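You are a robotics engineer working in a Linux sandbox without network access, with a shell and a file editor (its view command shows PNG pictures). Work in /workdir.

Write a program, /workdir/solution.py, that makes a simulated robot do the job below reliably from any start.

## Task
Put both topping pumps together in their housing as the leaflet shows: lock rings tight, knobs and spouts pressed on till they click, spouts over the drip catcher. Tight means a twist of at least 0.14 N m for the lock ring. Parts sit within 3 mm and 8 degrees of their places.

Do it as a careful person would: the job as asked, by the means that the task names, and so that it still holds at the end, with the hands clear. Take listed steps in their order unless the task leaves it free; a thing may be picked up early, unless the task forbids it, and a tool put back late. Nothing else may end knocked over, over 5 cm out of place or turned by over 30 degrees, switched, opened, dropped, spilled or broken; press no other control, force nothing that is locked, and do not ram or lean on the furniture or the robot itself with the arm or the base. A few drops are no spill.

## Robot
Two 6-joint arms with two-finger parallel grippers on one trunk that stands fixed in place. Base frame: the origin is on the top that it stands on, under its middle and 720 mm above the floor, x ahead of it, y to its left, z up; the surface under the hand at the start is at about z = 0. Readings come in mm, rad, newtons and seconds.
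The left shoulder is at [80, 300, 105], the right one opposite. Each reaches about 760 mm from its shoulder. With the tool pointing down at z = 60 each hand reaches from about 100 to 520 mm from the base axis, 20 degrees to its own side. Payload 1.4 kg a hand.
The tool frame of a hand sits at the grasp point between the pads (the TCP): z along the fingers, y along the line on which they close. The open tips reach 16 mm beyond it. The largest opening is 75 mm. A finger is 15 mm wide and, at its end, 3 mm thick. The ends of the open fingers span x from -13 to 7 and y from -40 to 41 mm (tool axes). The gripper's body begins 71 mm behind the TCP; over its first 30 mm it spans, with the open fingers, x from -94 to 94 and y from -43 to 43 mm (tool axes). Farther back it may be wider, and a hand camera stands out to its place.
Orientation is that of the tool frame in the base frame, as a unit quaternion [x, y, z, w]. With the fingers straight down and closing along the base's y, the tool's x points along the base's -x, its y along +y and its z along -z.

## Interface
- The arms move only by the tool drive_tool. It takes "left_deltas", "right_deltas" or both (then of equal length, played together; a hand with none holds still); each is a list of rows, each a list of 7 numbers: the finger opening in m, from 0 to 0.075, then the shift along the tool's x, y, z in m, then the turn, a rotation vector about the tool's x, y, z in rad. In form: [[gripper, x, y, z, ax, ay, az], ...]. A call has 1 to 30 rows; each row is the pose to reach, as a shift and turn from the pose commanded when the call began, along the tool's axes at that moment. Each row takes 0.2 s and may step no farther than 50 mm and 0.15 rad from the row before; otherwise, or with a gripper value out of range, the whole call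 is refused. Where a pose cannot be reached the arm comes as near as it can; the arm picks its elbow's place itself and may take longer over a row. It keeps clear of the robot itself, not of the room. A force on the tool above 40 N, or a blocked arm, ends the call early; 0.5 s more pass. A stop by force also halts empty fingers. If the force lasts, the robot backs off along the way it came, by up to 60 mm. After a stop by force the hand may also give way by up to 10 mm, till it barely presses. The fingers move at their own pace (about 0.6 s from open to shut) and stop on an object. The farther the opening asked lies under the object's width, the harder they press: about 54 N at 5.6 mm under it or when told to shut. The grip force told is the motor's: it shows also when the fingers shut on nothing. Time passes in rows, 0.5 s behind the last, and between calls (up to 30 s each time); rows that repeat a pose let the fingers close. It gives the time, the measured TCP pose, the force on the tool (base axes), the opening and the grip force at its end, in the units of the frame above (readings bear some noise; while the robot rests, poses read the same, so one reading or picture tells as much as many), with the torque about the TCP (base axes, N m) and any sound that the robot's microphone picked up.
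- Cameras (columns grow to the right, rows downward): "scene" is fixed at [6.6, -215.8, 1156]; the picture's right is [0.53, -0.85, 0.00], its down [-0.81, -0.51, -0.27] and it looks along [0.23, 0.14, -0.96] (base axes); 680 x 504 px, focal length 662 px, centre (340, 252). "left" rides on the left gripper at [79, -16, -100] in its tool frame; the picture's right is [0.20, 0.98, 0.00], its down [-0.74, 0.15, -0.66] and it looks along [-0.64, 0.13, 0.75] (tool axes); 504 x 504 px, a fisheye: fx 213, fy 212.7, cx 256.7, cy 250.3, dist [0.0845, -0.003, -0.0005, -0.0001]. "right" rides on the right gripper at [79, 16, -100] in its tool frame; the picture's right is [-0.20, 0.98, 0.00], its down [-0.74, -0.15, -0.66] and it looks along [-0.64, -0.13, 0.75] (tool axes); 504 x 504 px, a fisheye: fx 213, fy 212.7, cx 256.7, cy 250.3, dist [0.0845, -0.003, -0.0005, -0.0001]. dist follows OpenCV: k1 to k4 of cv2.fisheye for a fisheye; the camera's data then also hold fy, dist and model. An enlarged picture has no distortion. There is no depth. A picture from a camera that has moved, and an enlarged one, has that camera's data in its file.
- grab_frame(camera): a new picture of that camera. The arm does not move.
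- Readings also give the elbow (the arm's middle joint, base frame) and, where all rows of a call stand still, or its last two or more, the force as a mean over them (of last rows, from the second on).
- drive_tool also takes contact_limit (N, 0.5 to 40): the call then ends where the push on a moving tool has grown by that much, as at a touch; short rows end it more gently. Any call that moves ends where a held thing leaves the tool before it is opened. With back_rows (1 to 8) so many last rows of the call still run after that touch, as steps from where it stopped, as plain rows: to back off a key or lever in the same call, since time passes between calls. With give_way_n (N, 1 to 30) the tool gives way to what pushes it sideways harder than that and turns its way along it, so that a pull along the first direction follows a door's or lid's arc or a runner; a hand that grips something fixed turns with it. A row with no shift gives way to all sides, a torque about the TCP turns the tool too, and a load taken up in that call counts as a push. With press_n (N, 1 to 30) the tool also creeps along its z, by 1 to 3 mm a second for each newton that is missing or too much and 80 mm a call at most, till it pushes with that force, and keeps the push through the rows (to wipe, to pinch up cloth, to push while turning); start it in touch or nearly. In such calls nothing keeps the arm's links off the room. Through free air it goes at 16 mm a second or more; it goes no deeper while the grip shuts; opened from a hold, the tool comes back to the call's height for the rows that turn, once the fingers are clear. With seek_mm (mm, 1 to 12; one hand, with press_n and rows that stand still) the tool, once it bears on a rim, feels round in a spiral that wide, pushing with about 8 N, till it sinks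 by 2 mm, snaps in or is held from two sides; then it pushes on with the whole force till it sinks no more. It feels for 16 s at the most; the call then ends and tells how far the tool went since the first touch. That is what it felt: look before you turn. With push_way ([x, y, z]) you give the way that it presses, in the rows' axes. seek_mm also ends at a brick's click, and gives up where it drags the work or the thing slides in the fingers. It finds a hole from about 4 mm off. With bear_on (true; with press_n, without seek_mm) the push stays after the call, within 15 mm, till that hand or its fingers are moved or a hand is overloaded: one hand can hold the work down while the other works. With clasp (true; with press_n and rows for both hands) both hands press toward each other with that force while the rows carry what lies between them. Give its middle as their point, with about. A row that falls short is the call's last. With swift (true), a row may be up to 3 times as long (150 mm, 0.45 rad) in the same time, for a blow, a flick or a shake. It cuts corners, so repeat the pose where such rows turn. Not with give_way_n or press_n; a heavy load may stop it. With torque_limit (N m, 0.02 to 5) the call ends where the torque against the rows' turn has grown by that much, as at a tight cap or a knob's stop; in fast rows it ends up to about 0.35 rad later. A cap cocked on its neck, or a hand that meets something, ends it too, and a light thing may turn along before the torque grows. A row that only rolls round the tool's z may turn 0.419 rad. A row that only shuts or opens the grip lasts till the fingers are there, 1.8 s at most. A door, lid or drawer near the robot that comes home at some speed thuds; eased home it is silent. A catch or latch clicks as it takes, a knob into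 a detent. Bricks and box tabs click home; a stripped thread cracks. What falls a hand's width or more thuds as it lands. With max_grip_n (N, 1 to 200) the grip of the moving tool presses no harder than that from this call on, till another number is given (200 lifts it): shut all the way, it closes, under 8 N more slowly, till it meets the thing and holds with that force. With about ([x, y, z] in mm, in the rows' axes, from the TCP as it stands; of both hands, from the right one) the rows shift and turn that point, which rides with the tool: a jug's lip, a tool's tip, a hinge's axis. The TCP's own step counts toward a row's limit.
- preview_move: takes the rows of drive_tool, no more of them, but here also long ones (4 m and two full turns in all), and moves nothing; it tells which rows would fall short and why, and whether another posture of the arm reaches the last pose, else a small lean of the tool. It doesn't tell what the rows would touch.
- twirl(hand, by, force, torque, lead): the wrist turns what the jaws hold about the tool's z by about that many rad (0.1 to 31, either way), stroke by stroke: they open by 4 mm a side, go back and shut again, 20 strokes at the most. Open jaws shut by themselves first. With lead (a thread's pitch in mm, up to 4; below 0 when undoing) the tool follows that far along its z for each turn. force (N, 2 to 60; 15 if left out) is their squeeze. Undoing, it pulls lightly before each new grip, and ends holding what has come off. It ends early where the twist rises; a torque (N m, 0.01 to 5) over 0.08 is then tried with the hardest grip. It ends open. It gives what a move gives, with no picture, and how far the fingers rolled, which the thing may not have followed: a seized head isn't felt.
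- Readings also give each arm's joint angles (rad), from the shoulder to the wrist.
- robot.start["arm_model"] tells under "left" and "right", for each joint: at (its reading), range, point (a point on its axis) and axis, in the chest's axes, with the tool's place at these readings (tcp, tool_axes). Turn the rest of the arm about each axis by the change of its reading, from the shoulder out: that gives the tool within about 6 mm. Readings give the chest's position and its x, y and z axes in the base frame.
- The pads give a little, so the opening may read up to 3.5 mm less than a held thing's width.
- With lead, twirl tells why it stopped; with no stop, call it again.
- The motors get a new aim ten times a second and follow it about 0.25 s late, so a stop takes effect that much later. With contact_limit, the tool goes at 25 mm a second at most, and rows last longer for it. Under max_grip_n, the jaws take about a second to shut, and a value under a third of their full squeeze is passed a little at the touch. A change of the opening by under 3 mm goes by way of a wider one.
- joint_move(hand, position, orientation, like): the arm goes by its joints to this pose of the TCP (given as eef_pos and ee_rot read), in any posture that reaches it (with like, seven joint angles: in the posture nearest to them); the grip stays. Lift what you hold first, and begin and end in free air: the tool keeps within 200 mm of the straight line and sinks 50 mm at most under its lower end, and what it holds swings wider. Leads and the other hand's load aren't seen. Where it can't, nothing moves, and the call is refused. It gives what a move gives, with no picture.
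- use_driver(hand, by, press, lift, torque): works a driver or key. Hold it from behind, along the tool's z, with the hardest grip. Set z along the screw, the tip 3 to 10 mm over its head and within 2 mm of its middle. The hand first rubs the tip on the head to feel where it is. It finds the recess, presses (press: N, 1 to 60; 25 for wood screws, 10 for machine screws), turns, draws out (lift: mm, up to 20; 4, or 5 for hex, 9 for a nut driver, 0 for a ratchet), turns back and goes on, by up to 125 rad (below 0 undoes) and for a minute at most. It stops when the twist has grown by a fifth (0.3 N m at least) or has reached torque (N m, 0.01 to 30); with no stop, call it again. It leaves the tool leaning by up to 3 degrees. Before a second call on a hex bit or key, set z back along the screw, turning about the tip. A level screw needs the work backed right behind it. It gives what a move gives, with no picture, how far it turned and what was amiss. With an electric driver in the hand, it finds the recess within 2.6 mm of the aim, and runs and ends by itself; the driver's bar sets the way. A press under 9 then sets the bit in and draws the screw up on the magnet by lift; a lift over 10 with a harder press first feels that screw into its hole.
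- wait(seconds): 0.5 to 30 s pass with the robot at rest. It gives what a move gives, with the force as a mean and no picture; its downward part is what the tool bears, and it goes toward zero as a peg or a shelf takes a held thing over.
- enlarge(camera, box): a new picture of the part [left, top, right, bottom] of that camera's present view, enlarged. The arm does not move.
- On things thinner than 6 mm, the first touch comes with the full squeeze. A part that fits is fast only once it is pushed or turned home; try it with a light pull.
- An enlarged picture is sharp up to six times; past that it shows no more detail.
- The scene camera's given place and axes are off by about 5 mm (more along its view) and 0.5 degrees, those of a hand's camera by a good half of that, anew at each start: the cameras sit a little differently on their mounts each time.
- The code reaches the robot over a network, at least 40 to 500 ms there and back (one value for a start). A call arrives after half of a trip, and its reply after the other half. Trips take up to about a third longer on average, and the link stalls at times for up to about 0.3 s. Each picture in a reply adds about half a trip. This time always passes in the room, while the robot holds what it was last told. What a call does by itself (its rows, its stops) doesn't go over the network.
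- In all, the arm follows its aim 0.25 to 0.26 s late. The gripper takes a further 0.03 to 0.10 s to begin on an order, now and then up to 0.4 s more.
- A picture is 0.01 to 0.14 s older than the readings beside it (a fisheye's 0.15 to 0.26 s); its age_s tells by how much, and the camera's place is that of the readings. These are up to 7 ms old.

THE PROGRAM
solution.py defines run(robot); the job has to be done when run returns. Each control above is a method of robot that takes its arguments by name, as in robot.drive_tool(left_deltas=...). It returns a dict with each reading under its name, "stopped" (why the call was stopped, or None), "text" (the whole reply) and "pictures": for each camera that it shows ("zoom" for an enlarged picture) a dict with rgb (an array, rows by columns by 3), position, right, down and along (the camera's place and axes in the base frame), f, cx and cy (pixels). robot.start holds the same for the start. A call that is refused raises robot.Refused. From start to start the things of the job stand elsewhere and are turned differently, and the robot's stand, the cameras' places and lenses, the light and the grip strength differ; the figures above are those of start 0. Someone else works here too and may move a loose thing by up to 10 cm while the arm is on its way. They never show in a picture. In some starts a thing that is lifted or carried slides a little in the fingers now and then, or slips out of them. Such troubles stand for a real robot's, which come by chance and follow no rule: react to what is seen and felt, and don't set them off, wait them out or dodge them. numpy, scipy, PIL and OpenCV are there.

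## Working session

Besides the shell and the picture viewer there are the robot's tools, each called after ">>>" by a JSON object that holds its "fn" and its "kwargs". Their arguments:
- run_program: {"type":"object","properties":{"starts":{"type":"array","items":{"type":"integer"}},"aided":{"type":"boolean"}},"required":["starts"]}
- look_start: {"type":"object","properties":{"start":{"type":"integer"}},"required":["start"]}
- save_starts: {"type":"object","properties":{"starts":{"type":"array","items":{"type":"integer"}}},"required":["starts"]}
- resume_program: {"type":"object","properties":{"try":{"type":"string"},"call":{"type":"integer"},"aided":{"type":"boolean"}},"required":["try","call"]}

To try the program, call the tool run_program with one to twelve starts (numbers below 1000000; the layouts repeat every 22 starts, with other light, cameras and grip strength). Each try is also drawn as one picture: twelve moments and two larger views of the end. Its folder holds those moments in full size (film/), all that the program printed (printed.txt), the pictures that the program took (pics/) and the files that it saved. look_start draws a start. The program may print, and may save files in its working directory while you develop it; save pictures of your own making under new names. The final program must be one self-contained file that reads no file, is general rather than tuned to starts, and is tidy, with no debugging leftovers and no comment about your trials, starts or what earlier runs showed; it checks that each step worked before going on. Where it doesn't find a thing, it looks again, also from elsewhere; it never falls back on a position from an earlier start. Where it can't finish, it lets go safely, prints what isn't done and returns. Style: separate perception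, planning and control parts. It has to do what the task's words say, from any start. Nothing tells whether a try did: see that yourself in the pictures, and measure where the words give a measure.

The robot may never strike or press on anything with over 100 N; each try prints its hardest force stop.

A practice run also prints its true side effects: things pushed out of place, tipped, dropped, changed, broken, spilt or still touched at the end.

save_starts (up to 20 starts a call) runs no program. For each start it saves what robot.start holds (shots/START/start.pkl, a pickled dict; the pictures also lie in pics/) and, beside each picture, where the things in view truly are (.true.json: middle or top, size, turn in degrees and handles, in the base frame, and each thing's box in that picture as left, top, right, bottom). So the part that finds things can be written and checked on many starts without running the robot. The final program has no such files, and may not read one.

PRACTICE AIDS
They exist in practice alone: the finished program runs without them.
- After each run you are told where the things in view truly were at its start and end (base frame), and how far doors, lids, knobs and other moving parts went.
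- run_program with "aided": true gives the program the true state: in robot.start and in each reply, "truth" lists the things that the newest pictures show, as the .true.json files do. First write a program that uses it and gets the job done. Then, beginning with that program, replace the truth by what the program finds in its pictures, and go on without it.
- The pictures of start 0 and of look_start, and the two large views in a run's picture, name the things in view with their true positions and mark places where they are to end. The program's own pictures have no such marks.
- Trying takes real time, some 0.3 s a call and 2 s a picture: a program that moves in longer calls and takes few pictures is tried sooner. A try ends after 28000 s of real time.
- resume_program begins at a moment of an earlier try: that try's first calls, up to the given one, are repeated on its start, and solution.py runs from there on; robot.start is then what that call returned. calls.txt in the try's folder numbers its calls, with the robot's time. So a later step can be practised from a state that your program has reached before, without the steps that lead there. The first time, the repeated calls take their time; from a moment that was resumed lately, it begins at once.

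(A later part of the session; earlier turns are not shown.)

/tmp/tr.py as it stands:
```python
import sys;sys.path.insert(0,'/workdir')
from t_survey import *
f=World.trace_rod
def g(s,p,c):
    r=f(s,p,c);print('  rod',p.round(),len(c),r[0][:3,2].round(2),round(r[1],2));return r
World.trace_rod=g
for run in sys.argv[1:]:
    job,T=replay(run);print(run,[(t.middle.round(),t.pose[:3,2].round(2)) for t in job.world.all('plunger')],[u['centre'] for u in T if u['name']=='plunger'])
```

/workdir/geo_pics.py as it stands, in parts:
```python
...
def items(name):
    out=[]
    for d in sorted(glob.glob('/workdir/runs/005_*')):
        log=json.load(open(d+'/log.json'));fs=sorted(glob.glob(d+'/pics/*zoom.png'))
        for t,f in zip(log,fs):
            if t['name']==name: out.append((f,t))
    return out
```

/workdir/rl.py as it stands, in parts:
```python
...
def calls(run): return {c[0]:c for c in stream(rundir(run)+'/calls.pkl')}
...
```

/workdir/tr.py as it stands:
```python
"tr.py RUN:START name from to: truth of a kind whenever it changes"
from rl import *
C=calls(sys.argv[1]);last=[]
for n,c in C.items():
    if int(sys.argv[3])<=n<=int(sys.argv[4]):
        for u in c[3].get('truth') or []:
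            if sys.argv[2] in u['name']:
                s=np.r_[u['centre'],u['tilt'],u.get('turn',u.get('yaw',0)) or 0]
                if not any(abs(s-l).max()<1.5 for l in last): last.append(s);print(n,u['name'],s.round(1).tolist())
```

```bash
cd /workdir; sed -n 232,318p src/0_models.py
```

```text
        """The resting direction that is most nearly up at this pose, in base axes."""
        rests = self.rests
        if self.symmetry == 0:
            rests = carry(turn(Z, np.arctan2(pose[Z, Y], pose[Z, X])), rests)
        rests = rests @ pose[:3, :3].T
        return rests[rests[:, Z].argmax()]


def board_shape(side):
    holders = [("cup", -48, 91, 22, 30), ("ball seat", -88, -112, 9, 12), ("spring peg", -34, -112, 8, 24),
               ("plunger seat", 26, -112, 18, 13), ("spout seat", 88, -48, 10, 20), ("spout rest", 88, -110, 13, 43)]
    return Shape(1, corners("board corner", 109, (-139, 139), 7.5) + [(n, (side * x, y, z)) for n, x, y, _, z in holders],
                 [block(-110, 110, -140, 140, 0, 8)] + [post(r, 8, z + 1, side * x, y) for _, x, y, r, z in holders],
                 flat=True)


def knob_shape(cap):
    return Shape(1, [(cap, (0, 0, 26)), ("knob foot", (0, 0, 0))], [post(9, 0, 12), post(18, 12, 25)],
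                 rests=[(0, 0, 1), (1, 0, 0), (0, 0, -1)], symmetry=0)


SHAPES = {
    "housing": Shape(1, corners("outer corner", 100, (-33.7, 99), 82) + corners("inner corner", 82.2, (-24, 88.9), 82)
                     + corners("tray corner", 100, (-99,), 10.7)
                     + [("brown label", (-51.9, -34, 57.1)), ("red label", (51.9, -34, 57.1))],
                     [block(-100, 100, *rest) for rest in ((-33.7, 99, 0, 55), (-33.7, -24, 0, 82), (88.9, 99, 0, 82),
                                                           (-99, 0, 0, 9), (-99, -95, 0, 15))]
                     + [block(side * x, side * 100, *rest) for side in (-1, 1)
                        for x, *rest in ((82.2, -33.7, 99, 0, 82), (92, -99, 0, 0, 15))], flat=True),
    "left board": board_shape(-1),
    "right board": board_shape(1),
    "leaflet": Shape(1, [("step 1", (-200.6, 46.4, 252.9)), ("step 4", (200.6, 46.4, 252.9)), ("step 7", (2, 0.2, 169.7)),
                         ("step 10", (-98.9, -46.6, 85.5)), ("plan view", (103, -45.2, 87.9))],
                     [block(-212, 212, -97 + z * 0.556, 100, 0, z + 12) for z in range(0, 284, 12)], flat=True),
    "jar": Shape(2, corners("jar rim", 27.3, (-53.3, 53.3), 100) + corners("jar foot", 27.5, (-53.7, 53.7), 0.5),
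                 tub(29, 55, 100, 2.2), rests=[(0, 0, 1), (1, 0, 0), (-1, 0, 0)], symmetry=2),
    "body": Shape(2, [("neck", (0, 0, 114)), ("socket", (0, -54.3, 102)), ("barrel foot", (0, 0, 0))]
                  + corners("lid front", 31, (-73.1,), 90.5) + corners("lid back", 31, (41,), 90.5),
                  [post(16.7, 0, 114), block(-31, 31, -73.1, 41, 88, 90.5), block(-26, 26, -68, 36, 81, 88),
                   post(9.4, 90, 102, y=-54.3), block(-4.5, 4.5, -59, 0, 37, 81)],
                  rests=[(0, 0, 1), (1, 0, 0.17), (-1, 0, 0.17), (0, -1, 0.28)]),
    "ball": Shape(2, [("ball", (0, 0, 8))], [post(5, 0, 16), post(8, 3, 13)], symmetry=0),
    "spring": Shape(2, [("spring end", (0, 0, 1)), ("spring end", (0, 0, 69))], [post(11.8, 0, 70)],
                    rests=[(0, 0, 1), (1, 0, 0)], symmetry=0),
    "plunger": Shape(2, [("rod tip", (0, 0, 84)), ("piston", (0, 0, 11.8))], [post(12.5, 0, 12), post(5, 12, 84)],
                     rests=[(0, 0, 1), (1, 0, -0.105)], symmetry=0),
    "ring": Shape(2, [("ring top", (0, 0, 17.6)), ("ring foot", (0, 0, 0))], [post(23.5, 0, 17.6)],
                  rests=[(0, 0, 1), (1, 0, 0), (0, 0, -1)], symmetry=0),
    "brown knob": knob_shape("brown cap"),
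    "red knob": knob_shape("red cap"),
    "spout": Shape(2, [("stub", (0, 0, 0)), ("collar", (0, 0, 17.6)), ("first bend", (0, 0, 48.3)),
                       ("second bend", (0, -62.1, 48.3)), ("nozzle", (0, -62.1, 29.2))],
                   [post(4.5, 0, 11), post(8.5, 10.6, 24.6), post(6, 24, 48), block(-6, 6, -63, 1, 42.3, 54.3),
                    post(6, 29.2, 48, y=-62.1)], rests=[(1, 0.01, -0.1), (-1, 0.01, -0.1)]),
    "catcher": Shape(1, corners("catcher corner", 88.3, (-24.3, 24.3), 19),
                     tub(90, 26, 19, 2.5) + [block(x - 1.5, x + 1.5, -25, 25, 0, 18) for x in range(-72, 73, 18)], symmetry=2),
}
LIFT = 45.0   # a part is lifted straight off the table by this much


@dataclass(eq=False)
class Thing:
    kind: str
    pose: np.ndarray
    since: int = 0               # the first picture that shows it where it is now
    belief: tuple = None         # (pose, spread): what is known of its place without pictures
    fitted: bool = False         # it has been put into the housing
    hand: str = None             # the hand that holds it
    in_hand: np.ndarray = None   # its pose in that hand's tool frame
    width: float = 0.0           # between the fingers that hold it
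    evidence: float = 0.0        # how many of its marks the last look showed in that hand
    lift: float = LIFT           # how far it must rise to come free
    screwed: float = 0.0         # how far a ring has been turned on
    failed_takes: tuple = ()     # the tool poses at which the fingers didn't get hold of it
    failed_grasps: tuple = ()    # those, in its own frame, with which it didn't go into its place
    stopovers: tuple = ()        # the places where it is planned to get a new grip
    origins: tuple = ()          # those where it has lain, to put it back if nothing else works

    @property
    def shape(self):
        return SHAPES[self.kind]

    @property
    def middle(self):
        return self.pose[:3, :3] @ self.shape.middle + self.pose[:3, 3]
```

```bash
cd /workdir; sed -n 805,838p runs/032_start184/log.txt | grep -v "look\|align\|  lower <" | cut -c1-170; python3 tr.py 032:184 knob 585 602;  python3 tr.py 032:184 plunger 560 602; echo; sed -n 915,946p runs/032_start184/log.txt | grep -v "look\|align\|  lower <" | cut -c1-170;  python3 tr.py 032:184 knob 655 682;  python3 tr.py 032:184 plunger 637 682
```

```text
 571  797.4   travel right [ 0.6 -0.1  1.5  1.4 -0.  -0.1]
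 572  800.2    . r 11  [ 280.4 -161.2  239.3] F [1.4 1.3 2.5] T [-0.05, 0.03, -0.03] w 34.6  
 572  800.2   insert <brown knob right from [290. -40.  21.] to [ 270. -164.  178.] w36.0 g[-1.4  0.  21.8] gz[ 0.3  0.  -0.9] tilt 18/20> 18.0 0 2
 576  800.2      seen ['s20', 'l14', 'r31', 'r42'] *brown knob [ 0.4 -0.3  0.7] 3/2; catcher [ 0.4 -3.2 -1.4] 0/0 ev 3.5
 577  802.7      . r 4  [ 277.2 -163.8  220.7] F [0.  0.5 0.6] T [0.02, -0.01, -0.02] w 34.6  
 581  802.7      seen ['s23', 'l14', 'r24', 'r37'] *brown knob [ 0.1 -0.2  0.9] 2/5; catcher [ 0.3 -3.2 -1.5] 0/0 ev 2.8
 582  806.0     . r 8  [ 278.4 -163.1  204.3] F [0.5 0.7 1.5] T [0.0, 0.06, -0.04] w 34.6  
 582  806.0    -> lower 2.0703491643944574
 582  806.0   press_home <brown knob right from [ 269. -166.  210.] to [ 270. -165.  179.] w36.0 g[-1.4  0.  21.8] gz[ 0.3  0.  -0.9] tilt 18/25>
 583  808.0    . r 7  [ 277.2 -163.   202.7] F [-0.4 -0.5  4. ] T [-0.03, 0.06, 0.01] w 34.6  
 586  808.0    seen ['s20', 'l13', 'r32'] *brown knob [ 0.2 -0.6  1.3] 0/6; catcher [ 0.4 -3.3 -1.4] 0/0 ev 2.7
 587  810.7    . r 6  [ 277.1 -163.3  201.6] F [-1.  -1.1  9.4] T [-0.04, 0.01, -0.02] w 34.6  
 590  810.7    seen ['s21', 'l13', 'r32'] *brown knob [ 0.2 -0.7  1.1] 0/6; catcher [ 0.5 -3.3 -1.5] 0/0 ev 2.7
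 591  813.4    . r 6  [ 276.6 -164.1  200.7] F [-0.6  0.2 14.8] T [-0.03, 0.04, -0.01] w 34.6  
 594  813.4    seen ['s21', 'l13', 'r31'] *brown knob [-0.1 -0.2  0.9] 0/6; catcher [ 0.5 -3.3 -1.5] 0/0 ev 2.7
 595  816.3    . r 7  [ 275.9 -164.5  197.3] F [-0.1 -0.1 19.5] T [-0.05, 0.03, -0.01] w 34.6  
 598  816.3    seen ['s21', 'l14', 'r33'] *brown knob [ 0.1 -0.1  0.3] 2/6; catcher [ 0.5 -3.3 -1.5] 0/0 ev 2.8
 598  816.3    let_go brown knob
 599  819.2     . r 7  [ 278.7 -162.4  202.7] F [ 0.2 -0.2  3.7] T [-0.03, -0.02, -0.01] w 34.6  
 600  820.6     . r 1  [ 279.1 -162.4  203.1] F [0.4 0.4 0.7] T [-0.01, -0.01, 0.01] w 62.5  
 601  821.5    . r 2  [ 279.  -162.1  201.1] F [-0.9  0.4 -0.9] T [0.03, 0.03, 0.01] w 62.5  
 601  821.5    back_off right
 602  823.3     . r 6  [ 262.1 -173.9  249.8] F [-0.2 -0.6 -0.2] T [-0.03, -0.02, -0.01] w 62.5  
 602  823.3    SETBACK it didn't click
 605  823.3   seen ['s21', 'l17', 'r38'] catcher [ 0.3 -3.1 -1.5] 0/0 
585 pump knob [276.0, -166.0, 191.0, 6.0, -139.0]
599 pump knob [278.0, -166.0, 191.0, 6.0, -139.0]
600 pump knob [277.0, -166.0, 191.0, 0.0, -139.0]
560 plunger [277.0, -166.0, 146.0, 0.0, -124.0]
560 plunger [379.0, -185.0, 146.0, 0.0, 121.0]

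 651  875.4      seen ['s19', 'l23', 'r15', 'r24'] red knob @[ 375. -182.  233.] 1; spout [-2.2  1.6  1.7] 95/96; catcher [-0.3 -2.5 -1.7] 0/0 ev 3.8
 652  877.8      . r 4  [ 380.2 -183.4  219.2] F [ 1.5 -0.1  0. ] T [0.03, 0.01, 0.01] w 34.6  
 656  877.8      seen ['s20', 'l25', 'r12', 'r22'] red knob @[ 373. -183.  209.] 3; spout [-2.3  1.6  1.7] 95/96; catcher [-0.1 -2.6 -1.7] 0/0 ev 4.1
 657  880.3      . r 4  [ 381.  -183.7  218.7] F [1.7 0.6 0.2] T [-0.01, 0.02, 0.0] w 34.6  
 661  880.3      seen ['s19', 'l26', 'r9', 'r18'] red knob @[ 375. -183.  208.] 1; spout [-2.4  1.6  1.7] 95/96; catcher [ 0.  -2.6 -1.7] 0/0 ev 3.6
 662  883.4     . r 7  [ 380.3 -183.5  203.2] F [0.9 0.4 0.7] T [-0.03, 0.03, -0.01] w 34.6  
 662  883.4    -> lower 1.4922437300235174
 662  883.4   press_home <red knob right from [ 375. -183.  208.] to [ 373. -183.  179.] w36.0 g[-1.4  0.  21.8] gz[ 0.3  0.  -0.9] tilt 19/25>
 663  885.4    . r 7  [ 378.4 -184.   200.6] F [-1.1 -0.5  3.5] T [0.02, 0.01, 0.0] w 34.6  
 666  885.4    seen ['s17', 'l24', 'r20'] red knob @[ 374. -183.  190.] 0; spout [-2.4  1.5  1.7] 95/96; catcher [-0.2 -2.7 -1.7] 0/0 ev 3.1
 667  888.0    . r 6  [ 378.1 -183.9  199.7] F [0.9 0.4 9.3] T [-0.03, 0.04, -0.01] w 34.6  
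 670  888.0    seen ['s17', 'l24', 'r18'] red knob @[ 374. -183.  189.] 0; spout [-2.4  1.5  1.7] 95/96; catcher [-0.2 -2.7 -1.7] 0/0 ev 3.0
 671  890.8    . r 7  [ 377.  -183.   198.5] F [ 0.4 -0.4 13.4] T [0.0, 0.01, 0.01] w 34.6  
 674  890.8    seen ['s17', 'l23', 'r18'] red knob @[ 374. -182.  189.] 0; spout [-2.4  1.4  1.7] 95/96; catcher [-0.2 -2.7 -1.7] 0/0 ev 3.1
 675  893.5    . r 7  [ 375.9 -183.4  197.2] F [-0.4 -0.3 18.7] T [0.01, 0.06, 0.01] w 34.6  
 678  893.5    seen ['s17', 'l27', 'r18'] red knob @[ 374. -182.  189.] 0; spout [-2.5  1.4  1.7] 95/96; catcher [-0.1 -2.7 -1.7] 0/0 ev 3.2
 678  893.5    let_go red knob
 679  896.5     . r 8  [ 379.7 -183.1  200.9] F [-1.2 -0.2  0.3] T [0.02, 0.01, 0.0] w 34.6  
 680  897.5     . r 1  [ 378.  -183.2  197.5] F [0.8 0.  0.9] T [0.02, -0.01, 0.02] w 62.4  
 681  898.4    . r 2  [ 378.3 -183.5  197.5] F [-0.3  0.  -1.1] T [0.0, 0.01, 0.06] w 62.4  
 681  898.4    back_off right
 682  900.2     . r 6  [ 358.6 -192.   246.6] F [-0.2  0.2 -0.3] T [0.01, -0.02, 0.01] w 62.4  
 682  900.2    SETBACK it didn't click
 685  900.2   seen ['s20', 'l28', 'r27'] spout [-2.5  1.4  1.7] 95/96; catcher [-0.  -2.7 -1.7] 0/0 
655 pump knob [275.0, -164.0, 191.0, 0.0, -137.0]
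637 plunger [275.0, -164.0, 146.0, 0.0, -122.0]
637 plunger [379.0, -184.0, 146.0, 0.0, 121.0]
```

```bash
cd /workdir; python3 - <<'E'
from rl import *
C=calls('032:184')
for n,c in C.items():
    if 560<=n<=730 and c[3].get('heard'): print(n,c[3]['heard'])
E
sed -n 838,890p runs/032_start184/log.txt | grep -v "look\|align\|  lower <" | cut -c1-170
```

```text
613 snap
692 snap
 605  823.3   seen ['s21', 'l17', 'r38'] catcher [ 0.3 -3.1 -1.5] 0/0 
 605  823.3   check_seat body -1 _
 605  823.3 recover
 605  823.3 make_move
 605  823.3  plan <brown knob left from [ 271. -165.  192.] to [ 270. -165.  179.] w36.0 g[ 2.8  0.  20.8] gz[-0.7  0.  -0.7] tilt 42/45> 0.2s
 605  823.3  post_watcher left _ [ 270.2 -164.6  188.6]
 605  823.3   travel right [-1.5  0.   1.   1.4  0.   0. ]
 606  828.6    . r 18  [  82.4 -613.1  340.8] F [ 0.3 -1.3  3.7] T [-0.01, 0.0, -0.02] w 62.5  
 606  828.6  take <brown knob left from [ 271. -165.  192.] to [ 270. -165.  179.] w36.0 g[ 2.8  0.  20.8] gz[-0.7  0.  -0.7] tilt 42/45>
 606  828.6   approach <brown knob left from [ 271. -165.  192.] to [ 270. -165.  179.] w36.0 g[ 2.8  0.  20.8] gz[-0.7  0.  -0.7] tilt 42/45>
 606  828.6    travel left [-1.5  0.6  0.8  1.4 -0.7  1.9]
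 607  832.6     . l 17  [ 233.9 -157.8  255.7] F [0.1 1.  0.2] T [0.04, -0.01, -0.01] w 62.7  
 608  832.6    seen ['l53'] catcher [ 0.3 -3.1 -1.5] 0/0 
 609  834.6    . l 6  [ 266.2 -170.6  212. ] F [-0.2 -0.5 -0.5] T [0.0, -0.01, 0.04] w 62.7  
 610  834.6    seen ['l45'] catcher [ 0.3 -3.1 -1.6] 0/0 
 611  836.0    . l 3  [ 267.2 -169.3  208.6] F [ 0.  -0.6  0.8] T [-0.01, -0.02, 0.01] w 62.7  
 612  836.0    seen ['l42'] catcher [ 0.3 -3.1 -1.6] 0/0 
 613  837.9   . l 1 {'max_grip_n': 50} [ 267.4 -169.   210.6] F [-0.2 -2.4  0.9] T [0.04, 0.04, 0.0] w 34.6  heard: snap
 614  839.2   . l 4  [ 267.4 -167.6  230.2] F [ 0.2  3.6 -2.6] T [-0.01, -0.03, -0.01] w 34.6  
 614  839.2  put_in brown knob <brown knob left from [ 271. -165.  192.] to [ 270. -165.  179.] w36.0 g[ 2.8  0.  20.8] gz[-0.7  0.  -0.7] tilt 44/44> -1
 614  839.2   travel left [-1.4  0.7  0.8  1.3 -0.7  2. ]
 615  840.4    . l 3  [ 266.8 -169.   235.1] F [ 1.1  0.2 -3.5] T [-0.06, -0.09, 0.01] w 34.6  
 615  840.4   insert <brown knob left from [ 271. -165.  192.] to [ 270. -165.  179.] w36.0 g[ 2.8  0.  20.8] gz[-0.7  0.  -0.7] tilt 44/44> 18.0 0 2
 618  840.4      seen ['s3', 'l16', 'l44'] *brown knob [ 0.8 -1.5  1.1] 1/2; catcher [-0.2 -2.8 -1.6] 0/0; plunger [ -0.5   0.3 -23.4] 0/2 ev 1.0
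 619  842.5      . l 3  [ 266.7 -167.4  234.8] F [ 0.9 -1.9  0.7] T [-0.05, -0.06, 0.02] w 34.6  
 622  842.5      seen ['s3', 'l17', 'l46'] *brown knob [ 0.9 -1.4  1.6] 2/1; catcher [-0.3 -2.8 -1.6] 0/0; plunger [ -0.5  -0.7 -23.4] 0/1 ev 1.1
 623  844.6      . l 3  [ 266.7 -167.4  234.5] F [ 1.7 -5.6  2. ] T [0.0, -0.07, 0.01] w 34.6  
 626  844.6      seen ['s3', 'l18', 'l45'] *brown knob [ 1.  -2.3  1.2] 3/1; spout [-2.5  1.4  1.7] 95/96; catcher [ 0.  -2.8 -1.7] 0/0; plunger [ -0.9  -0.8 -23.4] 0/1 e
 627  846.8      . l 3  [ 266.6 -167.9  233.7] F [ 0.5  0.3 -1.1] T [-0.09, -0.14, -0.01] w 34.6  
 630  846.8      seen ['s3', 'l19', 'l45'] *brown knob [ 0.2 -1.9  1. ] 3/2; spout [-2.9  1.5  1.7] 95/96; catcher [-0.2 -2.6 -1.7] 0/0; plunger [ -0.2  -0.7 -23.4] 0/2 e
 631  849.1      . l 4  [ 268.7 -168.9  231.5] F [ 1.5  0.6 -1. ] T [-0.15, -0.08, 0.0] w 34.6  
 632  851.2     . l 8  [ 267.4 -168.6  218.5] F [ 0.4 -2.6  1.9] T [-0.12, -0.16, 0.02] w 34.6  
 632  851.2    -> lower 9.267771664578333
 632  851.2   press_home <brown knob left from [ 272. -166.  216.] to [ 270. -165.  179.] w36.0 g[ 2.8  0.  20.8] gz[-0.7  0.  -0.7] tilt 42/39>
 632  851.2   let_go brown knob
 633  852.4    . l 3  [ 269.1 -167.8  219.3] F [-1.  -3.6  0.8] T [-0.05, 0.0, 0.04] w 34.6  
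 634  853.3    . l 1  [ 268.6 -167.5  219.6] F [-0.1  2.1 -1.2] T [0.02, -0.02, 0.02] w 62.7  
 634  853.3   back_off left
 635  855.1    . l 6  [ 239.2 -159.4  258.9] F [ 0.3  1.3 -1.1] T [-0.02, 0.01, -0.02] w 62.7  
 637  855.1   seen ['s3', 'l49'] housing [11.4 13.3 -0. ] 0/0; spout [-2.6  1.7  1.7] 95/96; ring [ 2.3 -2.7  1.1] 0/0 
 637  855.1   check_seat brown knob -1 _
 637  855.1   check_seat body -1 _
 637  855.1 make_move
```

```bash
cd /workdir; for d in runs/02[5-9]_start* runs/032_start*; do [ -f $d/log.txt ] && echo $d $(grep -o "heard: [a-z, ]*" $d/log.txt | sort | uniq -c | tr '\n' ';'); done; grep -n "heard" src/*.py | cut -c1-160
```

```text
runs/025_start156 4 heard: snap; 2 heard: thud;
runs/025_start158 4 heard: snap; 2 heard: thud;
runs/025_start161 4 heard: snap; 3 heard: thud;
runs/025_start165 2 heard: snap; 1 heard: snap ; 2 heard: thud;
runs/025_start172 4 heard: snap; 2 heard: thud;
runs/025_start173 4 heard: snap; 2 heard: thud;
runs/025_start174 2 heard: snap; 2 heard: snap ; 2 heard: thud;
runs/025_start175 3 heard: snap; 1 heard: snap ; 1 heard: thud;
runs/027_start193 1 heard: snap; 1 heard: snap ;
runs/027_start210 2 heard: snap;
runs/028_start210
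runs/029_start210
runs/032_start184 3 heard: snap; 1 heard: snap ; 2 heard: thud;
runs/032_start187 3 heard: snap; 2 heard: thud;
runs/032_start190 4 heard: snap; 2 heard: thud;
runs/032_start191 3 heard: snap; 1 heard: snap ; 2 heard: thud;
runs/032_start192 2 heard: snap; 2 heard: snap ; 2 heard: thud;
runs/032_start199 2 heard: snap; 1 heard: snap ; 2 heard: thud;
runs/032_start215 4 heard: snap; 2 heard: thud;
runs/032_start232 4 heard: snap; 2 heard: thud;
src/3_control.py:30:    def heard(self, *sounds):
src/3_control.py:31:        return any(sound in heard for heard in self.sounds for sound in sounds)
src/3_control.py:64:            self.sounds.append(str(self.reading.get("heard")))
src/4_task.py:326:            if self.lower(move, height, depth, aside, feel=attempt >= feel_from) < CAUGHT or self.rig.heard("snap"):
src/4_task.py:579:            if self.rig.heard("snap", "click"):
src/4_task.py:590:            elif self.rig.push(hand, self.joints_for(hand, in_line), force) and not self.rig.heard("snap", "click"):
```

```bash
cd /workdir; sed -n 1663,1810p runs/032_start215/log.txt | grep -v "look\|align\|  lower <" | cut -c1-165 | head -90; python3 tr.py 032:215 catcher 1198 1292 | head -50; python3 tr.py 032:215 housing 1198 1370
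```

```text
1198 2132.8  plan <catcher right from [ 350. -506.    9.] to [448. -43.   9.] w39.0 g[ 18. -13.  20.] gz[ 0.  0. -1.] tilt 0/0> 0.3s
1198 2132.8  post_watcher right _ [448.4 -42.7  82. ]
1198 2132.8   travel left [-0.1  0.4  1.6  0.9  0.9 -2. ]
1199 2138.1    . l 9  [471.5 112.4 174.1] F [-4.1 -0.8 -0.5] T [0.02, -0.01, 0.03] w 35.1  
1199 2138.1  take <catcher right from [ 350. -506.    9.] to [448. -43.   9.] w39.0 g[ 18. -13.  20.] gz[ 0.  0. -1.] tilt 0/0>
1199 2138.1   approach <catcher right from [ 350. -506.    9.] to [448. -43.   9.] w39.0 g[ 18. -13.  20.] gz[ 0.  0. -1.] tilt 0/0>
1199 2138.1    travel right [-0.6  0.5  1.5  1.2  0.  -0.6]
1200 2141.5     . r 13  [ 345.4 -528.2   73.5] F [-0.6  0.6  0.2] T [-0.03, 0.04, -0.01] w 50.7  
1201 2141.5    seen ['r4'] catcher [ 1.2 19.3 -1.3] 0/0; jar [-3.1 -0.7  0.6] 1/0; spring [ 3.2 -0.4  0.5] 0/0 
1205 2141.5    seen ['s4', 'l27', 'r2', 'r4'] catcher [ 1.3 19.3 -1.3] 0/0; jar [-2.9 -0.8  0.4] 1/0; spring [ 3.2 -0.4  0.5] 0/0 
1206 2146.7    . r 6  [ 346.  -529.    20.9] F [ 0.  -0.5  3.9] T [0.0, -0.04, 0.0] w 50.7  
1207 2146.7    seen ['r2'] catcher [ 1.3 19.3 -1.3] 0/0; jar [-2.9 -0.8  0.4] 1/0; spring [ 3.2 -0.4  0.5] 0/0 
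1208 2148.7    . r 3  [ 345.8 -529.2   20.8] F [ 1.9 -0.9  4.4] T [0.1, 0.0, -0.02] w 50.7  
1209 2148.7    seen ['r2'] catcher [ 1.3 19.3 -1.3] 0/0; jar [-2.9 -0.8  0.4] 1/0; spring [ 3.2 -0.4  0.5] 0/0 
1210 2150.5   . r 1 {'max_grip_n': 50} [ 345.5 -529.4   20.9] F [ 1.9 -0.9  3.2] T [-0.02, 0.08, -0.05] w 38.1  
1211 2152.5   . r 6  [ 344.5 -528.9   60.3] F [-0.6  0.4 -1.4] T [-0.05, 0.01, -0.03] w 38.1  
1211 2152.5  put_in catcher <catcher right from [ 350. -506.    9.] to [448. -43.   9.] w39.0 g[ 18. -13.  20.] gz[ 0.  0. -1.] tilt 0/0> 0
1211 2152.5   travel right [0.5 0.9 0.8 1.4 0.  0.5]
1212 2162.0    . r 30  [447.9 -36.5  55.9] F [5.7 2.7 0.6] T [-0.03, 0.02, 0.02] w 38.1  
1213 2163.8    . r 5  [442.2 -53.   52.1] F [-0.5 -0.3 -0.8] T [-0.02, -0.01, 0.01] w 38.1  
1213 2163.8   slip_in catcher <catcher right from [ 350. -506.    9.] to [448. -43.   9.] w39.0 g[ 18. -13.  20.] gz[ 0.  0. -1.] tilt 0/0>
1216 2163.8     seen ['s20', 'l13', 'r2'] *catcher [-0.5 18.9 -0.1] 1/2; spring [ 3.2 -0.4  0.5] 0/0 ev 0.0
1217 2166.9     . r 3  [441.2 -52.4  48. ] F [ 0.1 -1.  -0.9] T [0.01, 0.0, -0.01] w 38.1  
1220 2166.9     seen ['s20', 'l9', 'r2'] *catcher [-0.7 19.  -0.3] 0/1; spring [ 3.1 -0.4  0.5] 0/0 ev 0.0
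1221 2171.4    . r 9  [445.7 -58.   37.4] F [3.  2.1 2.1] T [-0.14, 0.05, 0.02] w 38.1  
1222 2174.8    . r 13  [442.6 -50.5  37.5] F [-0.3  0.4  1.6] T [-0.18, 0.02, -0.05] w 38.1  
1223 2176.4    . r 4  [444.3 -49.8  47.6] F [5.1 4.3 0.9] T [-0.03, 0.05, 0.0] w 38.1  
1226 2176.4     seen ['s20', 'l10', 'r0'] *catcher [ 1.5 17.4  2.5] 1/1; spring [ 3.1 -0.4  0.5] 0/0 ev 0.0
1227 2179.7     . r 3  [441.2 -51.9  43.9] F [ 0.6  0.8 -0.4] T [-0.02, 0.02, -0.04] w 38.1  
1230 2179.7     seen ['s19', 'l10', 'r0'] *catcher [ 0.2 18.2 -0.3] 0/1; spring [ 3.1 -0.4  0.5] 0/0 ev 0.0
1231 2183.6    . r 7  [437.9 -48.3  39.4] F [-0.4  1.3  1.9] T [-0.27, -0.09, 0.01] w 38.1  
1232 2186.7    . r 11  [444.6 -57.6  37.1] F [-1.8 -1.8  1.2] T [-0.13, 0.0, 0.02] w 38.1  
1233 2188.3    . r 4  [445.9 -59.1  47.8] F [5.6 2.4 0.3] T [0.01, 0.04, -0.01] w 38.1  
1236 2188.3     seen ['s20', 'l15', 'r1'] *catcher [-0.2 18.9 -0.8] 1/1; spring [ 3.1 -0.4  0.5] 0/0 ev 0.0
1237 2191.6     . r 3  [441.8 -54.4  46.8] F [-1.1 -1.2 -0.5] T [-0.04, 0.0, 0.06] w 38.1  
1240 2191.6     seen ['s18', 'l10', 'r2'] *catcher [-1.3 19.7 -0.2] 0/1; spring [ 3.1 -0.4  0.5] 0/0 ev 0.0
1241 2196.1    . r 9  [445.3 -58.8  37.5] F [2.3 0.8 1.7] T [-0.07, 0.05, -0.04] w 38.1  
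1242 2199.5    . r 13  [441.7 -48.6  38.1] F [-0.9  0.7  4.1] T [-0.37, 0.06, -0.02] w 38.1  
1243 2201.1    . r 4  [440.4 -48.4  44.1] F [-1.5 -0.7 -1.6] T [0.01, -0.03, 0.01] w 38.1  
1246 2201.1     seen ['s21', 'l12', 'r0'] *catcher [-0.2 18.3 -0.1] 1/1; spring [ 3.1 -0.4  0.5] 0/0 ev 0.0
1247 2204.3     . r 3  [441.1 -52.7  46.3] F [-4.9 -2.3 -3. ] T [0.02, -0.03, -0.01] w 38.1  
1250 2204.3     seen ['s19', 'l12', 'r1'] *catcher [ 0.1 18.3 -0.7] 0/1; spring [ 3.1 -0.4  0.5] 0/0 ev 0.0
1251 2208.3    . r 7  [437.9 -47.8  39.3] F [-6.  -2.2 -1.6] T [-0.1, -0.05, 0.01] w 38.1  
1252 2211.3    . r 11  [445.4 -58.   37.2] F [-1.6 -2.   0.5] T [-0.12, 0.0, 0.06] w 38.1  
1253 2213.0    . r 4  [446.8 -59.3  46.5] F [5.9 2.7 0.3] T [-0.02, 0.03, -0.01] w 38.1  
1253 2213.0    SETBACK it didn't go in
1256 2213.0   seen ['s18', 'l15', 'r1'] *catcher [ 0.2 18.4 -0.5] 1/1; spring [ 3.1 -0.4  0.5] 0/0 ev 0.0
1256 2213.0   check_seat body 0 _
1256 2213.0 recover
1256 2213.0  back_off right True
1256 2213.0  back_off right False
1256 2213.0 make_move
1256 2213.0  plan <catcher right from [453. -49.  32.] to [449. -43.   9.] w38.1 g[ 18.  -12.2  23.2] gz[ 0.  0. -1.] tilt 1/0> 0.3s
1256 2213.0  post_watcher right _ [448.5 -43.   82. ]
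1256 2213.0   travel left [-0.1  0.3  1.6  0.9  0.8 -2. ]
1256 2213.0  put_in catcher <catcher right from [453. -49.  32.] to [449. -43.   9.] w38.1 g[ 18.  -12.2  23.2] gz[ 0.  0. -1.] tilt 1/0> 0
1256 2213.0   travel right [0.5 0.9 0.8 1.4 0.  0.5]
1256 2213.0   slip_in catcher <catcher right from [453. -49.  32.] to [449. -43.   9.] w38.1 g[ 18.  -12.2  23.2] gz[ 0.  0. -1.] tilt 1/0>
1259 2213.0     seen ['s18', 'l16', 'r1'] *catcher [ 0.2 18.4 -0.6] 1/1; spring [ 3.1 -0.4  0.5] 0/0 ev 0.0
1260 2218.7     . r 3  [440.9 -54.1  44.3] F [-7.2 -3.8 -1.8] T [0.01, -0.06, 0.02] w 38.1  
1263 2218.7     seen ['s18', 'l11', 'r2'] *catcher [-1.1 18.5 -1.2] 0/0; spring [ 3.1 -0.4  0.5] 0/0 ev 0.0
1264 2223.1    . r 9  [446.2 -58.4  37.6] F [3.5 1.1 2.1] T [-0.15, 0.04, -0.02] w 38.1  
1265 2226.7    . r 14  [443.  -51.5  37.6] F [1.  0.6 0.6] T [-0.14, -0.03, -0.02] w 38.1  
1266 2228.0    . r 3  [442.2 -50.4  47.9] F [-0.9 -1.6 -1.3] T [-0.01, -0.02, 0.01] w 38.1  
1269 2228.0     seen ['s20', 'l10', 'r2'] *catcher [-0.5 19.2 -0.4] 1/1; spring [ 3.1 -0.4  0.5] 0/0 ev 0.0
1270 2231.3     . r 3  [440.9 -52.8  43.2] F [ 0.5  1.5 -0.1] T [0.0, -0.02, -0.03] w 38.1  
1273 2231.3     seen ['s18', 'l11', 'r0'] *catcher [-0.  17.4  0.1] 0/0; spring [ 3.1 -0.4  0.5] 0/0 ev 0.0
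1274 2235.4    . r 7  [437.5 -59.3  37.5] F [-6.4 -2.6 -2.1] T [0.02, -0.05, -0.02] w 38.1  
1275 2238.2    . r 10  [450.6 -39.9  40.1] F [2.8 3.9 2.7] T [-0.25, -0.08, 0.03] w 38.1  
1276 2239.8    . r 4  [451.  -38.6  47.9] F [-0.8 -0.5 -0.8] T [0.01, 0.0, -0.02] w 38.1  
1279 2239.8     seen ['s20', 'l10', 'r0'] *catcher [-0.4 18.  -0.5] 4/5; spring [ 3.1 -0.4  0.5] 0/0 ev 0.0
1280 2243.1     . r 4  [442.  -53.   47.2] F [ 0.1  0.4 -1. ] T [0.03, 0.01, -0.01] w 38.1  
1283 2243.1     seen ['s22', 'l11', 'r1'] *catcher [-0.4 17.7 -0.8] 0/1; spring [ 3.1 -0.3  0.5] 0/0 ev 0.0
1284 2247.6    . r 9  [447.2 -60.4  37.8] F [1.5 1.4 0.3] T [0.06, 0.0, 0.0] w 38.1  
1285 2251.2    . r 14  [442.7 -53.1  37.2] F [-0.9  0.8  1. ] T [-0.16, 0.04, -0.05] w 38.1  
1286 2252.6    . r 3  [443.  -53.7  47.1] F [-1.3 -0.2 -0.4] T [0.05, 0.0, -0.01] w 38.1  
1289 2252.6     seen ['s20', 'l13', 'r2'] *catcher [ 0.2 17.9 -0.2] 0/1; spring [ 3.1 -0.3  0.5] 0/0 ev 0.0
1290 2256.8    . r 8  [437.6 -59.8  37.4] F [1.1 1.2 1.2] T [0.11, 0.03, -0.04] w 38.1  
1291 2259.8    . r 11  [452.4 -39.9  40.1] F [0.6 1.8 0.8] T [-0.26, -0.1, 0.05] w 38.1  
1292 2261.6    . r 5  [453.6 -39.   44.1] F [-1.8 -0.6 -1.2] T [0.05, -0.05, 0.01] w 38.1  
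1292 2261.6    SETBACK it didn't go in
1295 2261.6   seen ['s20', 'l13', 'r0'] *catcher [-0.4 17.7  0.3] 5/5 ev 0.0
1295 2261.6   check_seat body 0 _
1295 2261.6 recover
1295 2261.6  back_off right True
1296 2264.8   . r 3  [452.7 -39.8  52.9] F [-2.4 -1.  -1. ] T [0.03, 0.01, 0.02] w 38.1  
1296 2264.8  back_off right False
1296 2264.8 make_move
1296 2264.8  plan <catcher right from [460. -28.  31.] to [133. -83.   0.] w38.1 g[ 18.  -12.2  23.2] gz[ 0.  0. -1.] tilt 5/0> 0.4s
1296 2264.8  post_watcher right _ [132.9 -83.4  45. ]
1198 drip catcher [361.0, -525.0, 10.0, 0.0, 90.0]
1210 drip catcher [361.0, -521.0, 10.0, 0.0, 90.0]
1211 drip catcher [360.0, -521.0, 48.0, 1.0, 90.0]
1212 drip catcher [463.0, -43.0, 42.0, 8.0, 86.0]
1213 drip catcher [457.0, -60.0, 39.0, 2.0, 87.0]
1217 drip catcher [456.0, -60.0, 35.0, 1.0, 87.0]
1221 drip catcher [461.0, -66.0, 25.0, 5.0, 87.0]
1222 drip catcher [456.0, -57.0, 25.0, 1.0, 87.0]
1223 drip catcher [458.0, -56.0, 34.0, 1.0, 87.0]
1224 drip catcher [457.0, -56.0, 32.0, 1.0, 87.0]
1227 drip catcher [455.0, -58.0, 31.0, 1.0, 87.0]
1231 drip catcher [451.0, -54.0, 27.0, 2.0, 87.0]
1232 drip catcher [460.0, -66.0, 25.0, 1.0, 87.0]
1233 drip catcher [460.0, -66.0, 35.0, 1.0, 87.0]
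1237 drip catcher [457.0, -62.0, 34.0, 1.0, 87.0]
1242 drip catcher [455.0, -54.0, 26.0, 1.0, 87.0]
1243 drip catcher [455.0, -55.0, 31.0, 1.0, 87.0]
1253 drip catcher [461.0, -66.0, 33.0, 1.0, 87.0]
1260 drip catcher [456.0, -61.0, 32.0, 0.0, 87.0]
1266 drip catcher [457.0, -58.0, 35.0, 1.0, 87.0]
1274 drip catcher [451.0, -65.0, 25.0, 2.0, 87.0]
1275 drip catcher [465.0, -44.0, 28.0, 5.0, 88.0]
1276 drip catcher [465.0, -44.0, 35.0, 5.0, 88.0]
1284 drip catcher [462.0, -69.0, 25.0, 5.0, 86.0]
1285 drip catcher [456.0, -59.0, 25.0, 1.0, 86.0]
1291 drip catcher [468.0, -44.0, 28.0, 5.0, 87.0]
1292 drip catcher [468.0, -44.0, 31.0, 5.0, 87.0]
1198 pump housing [389.0, -39.0, 41.0, 0.0, 87.0]
```

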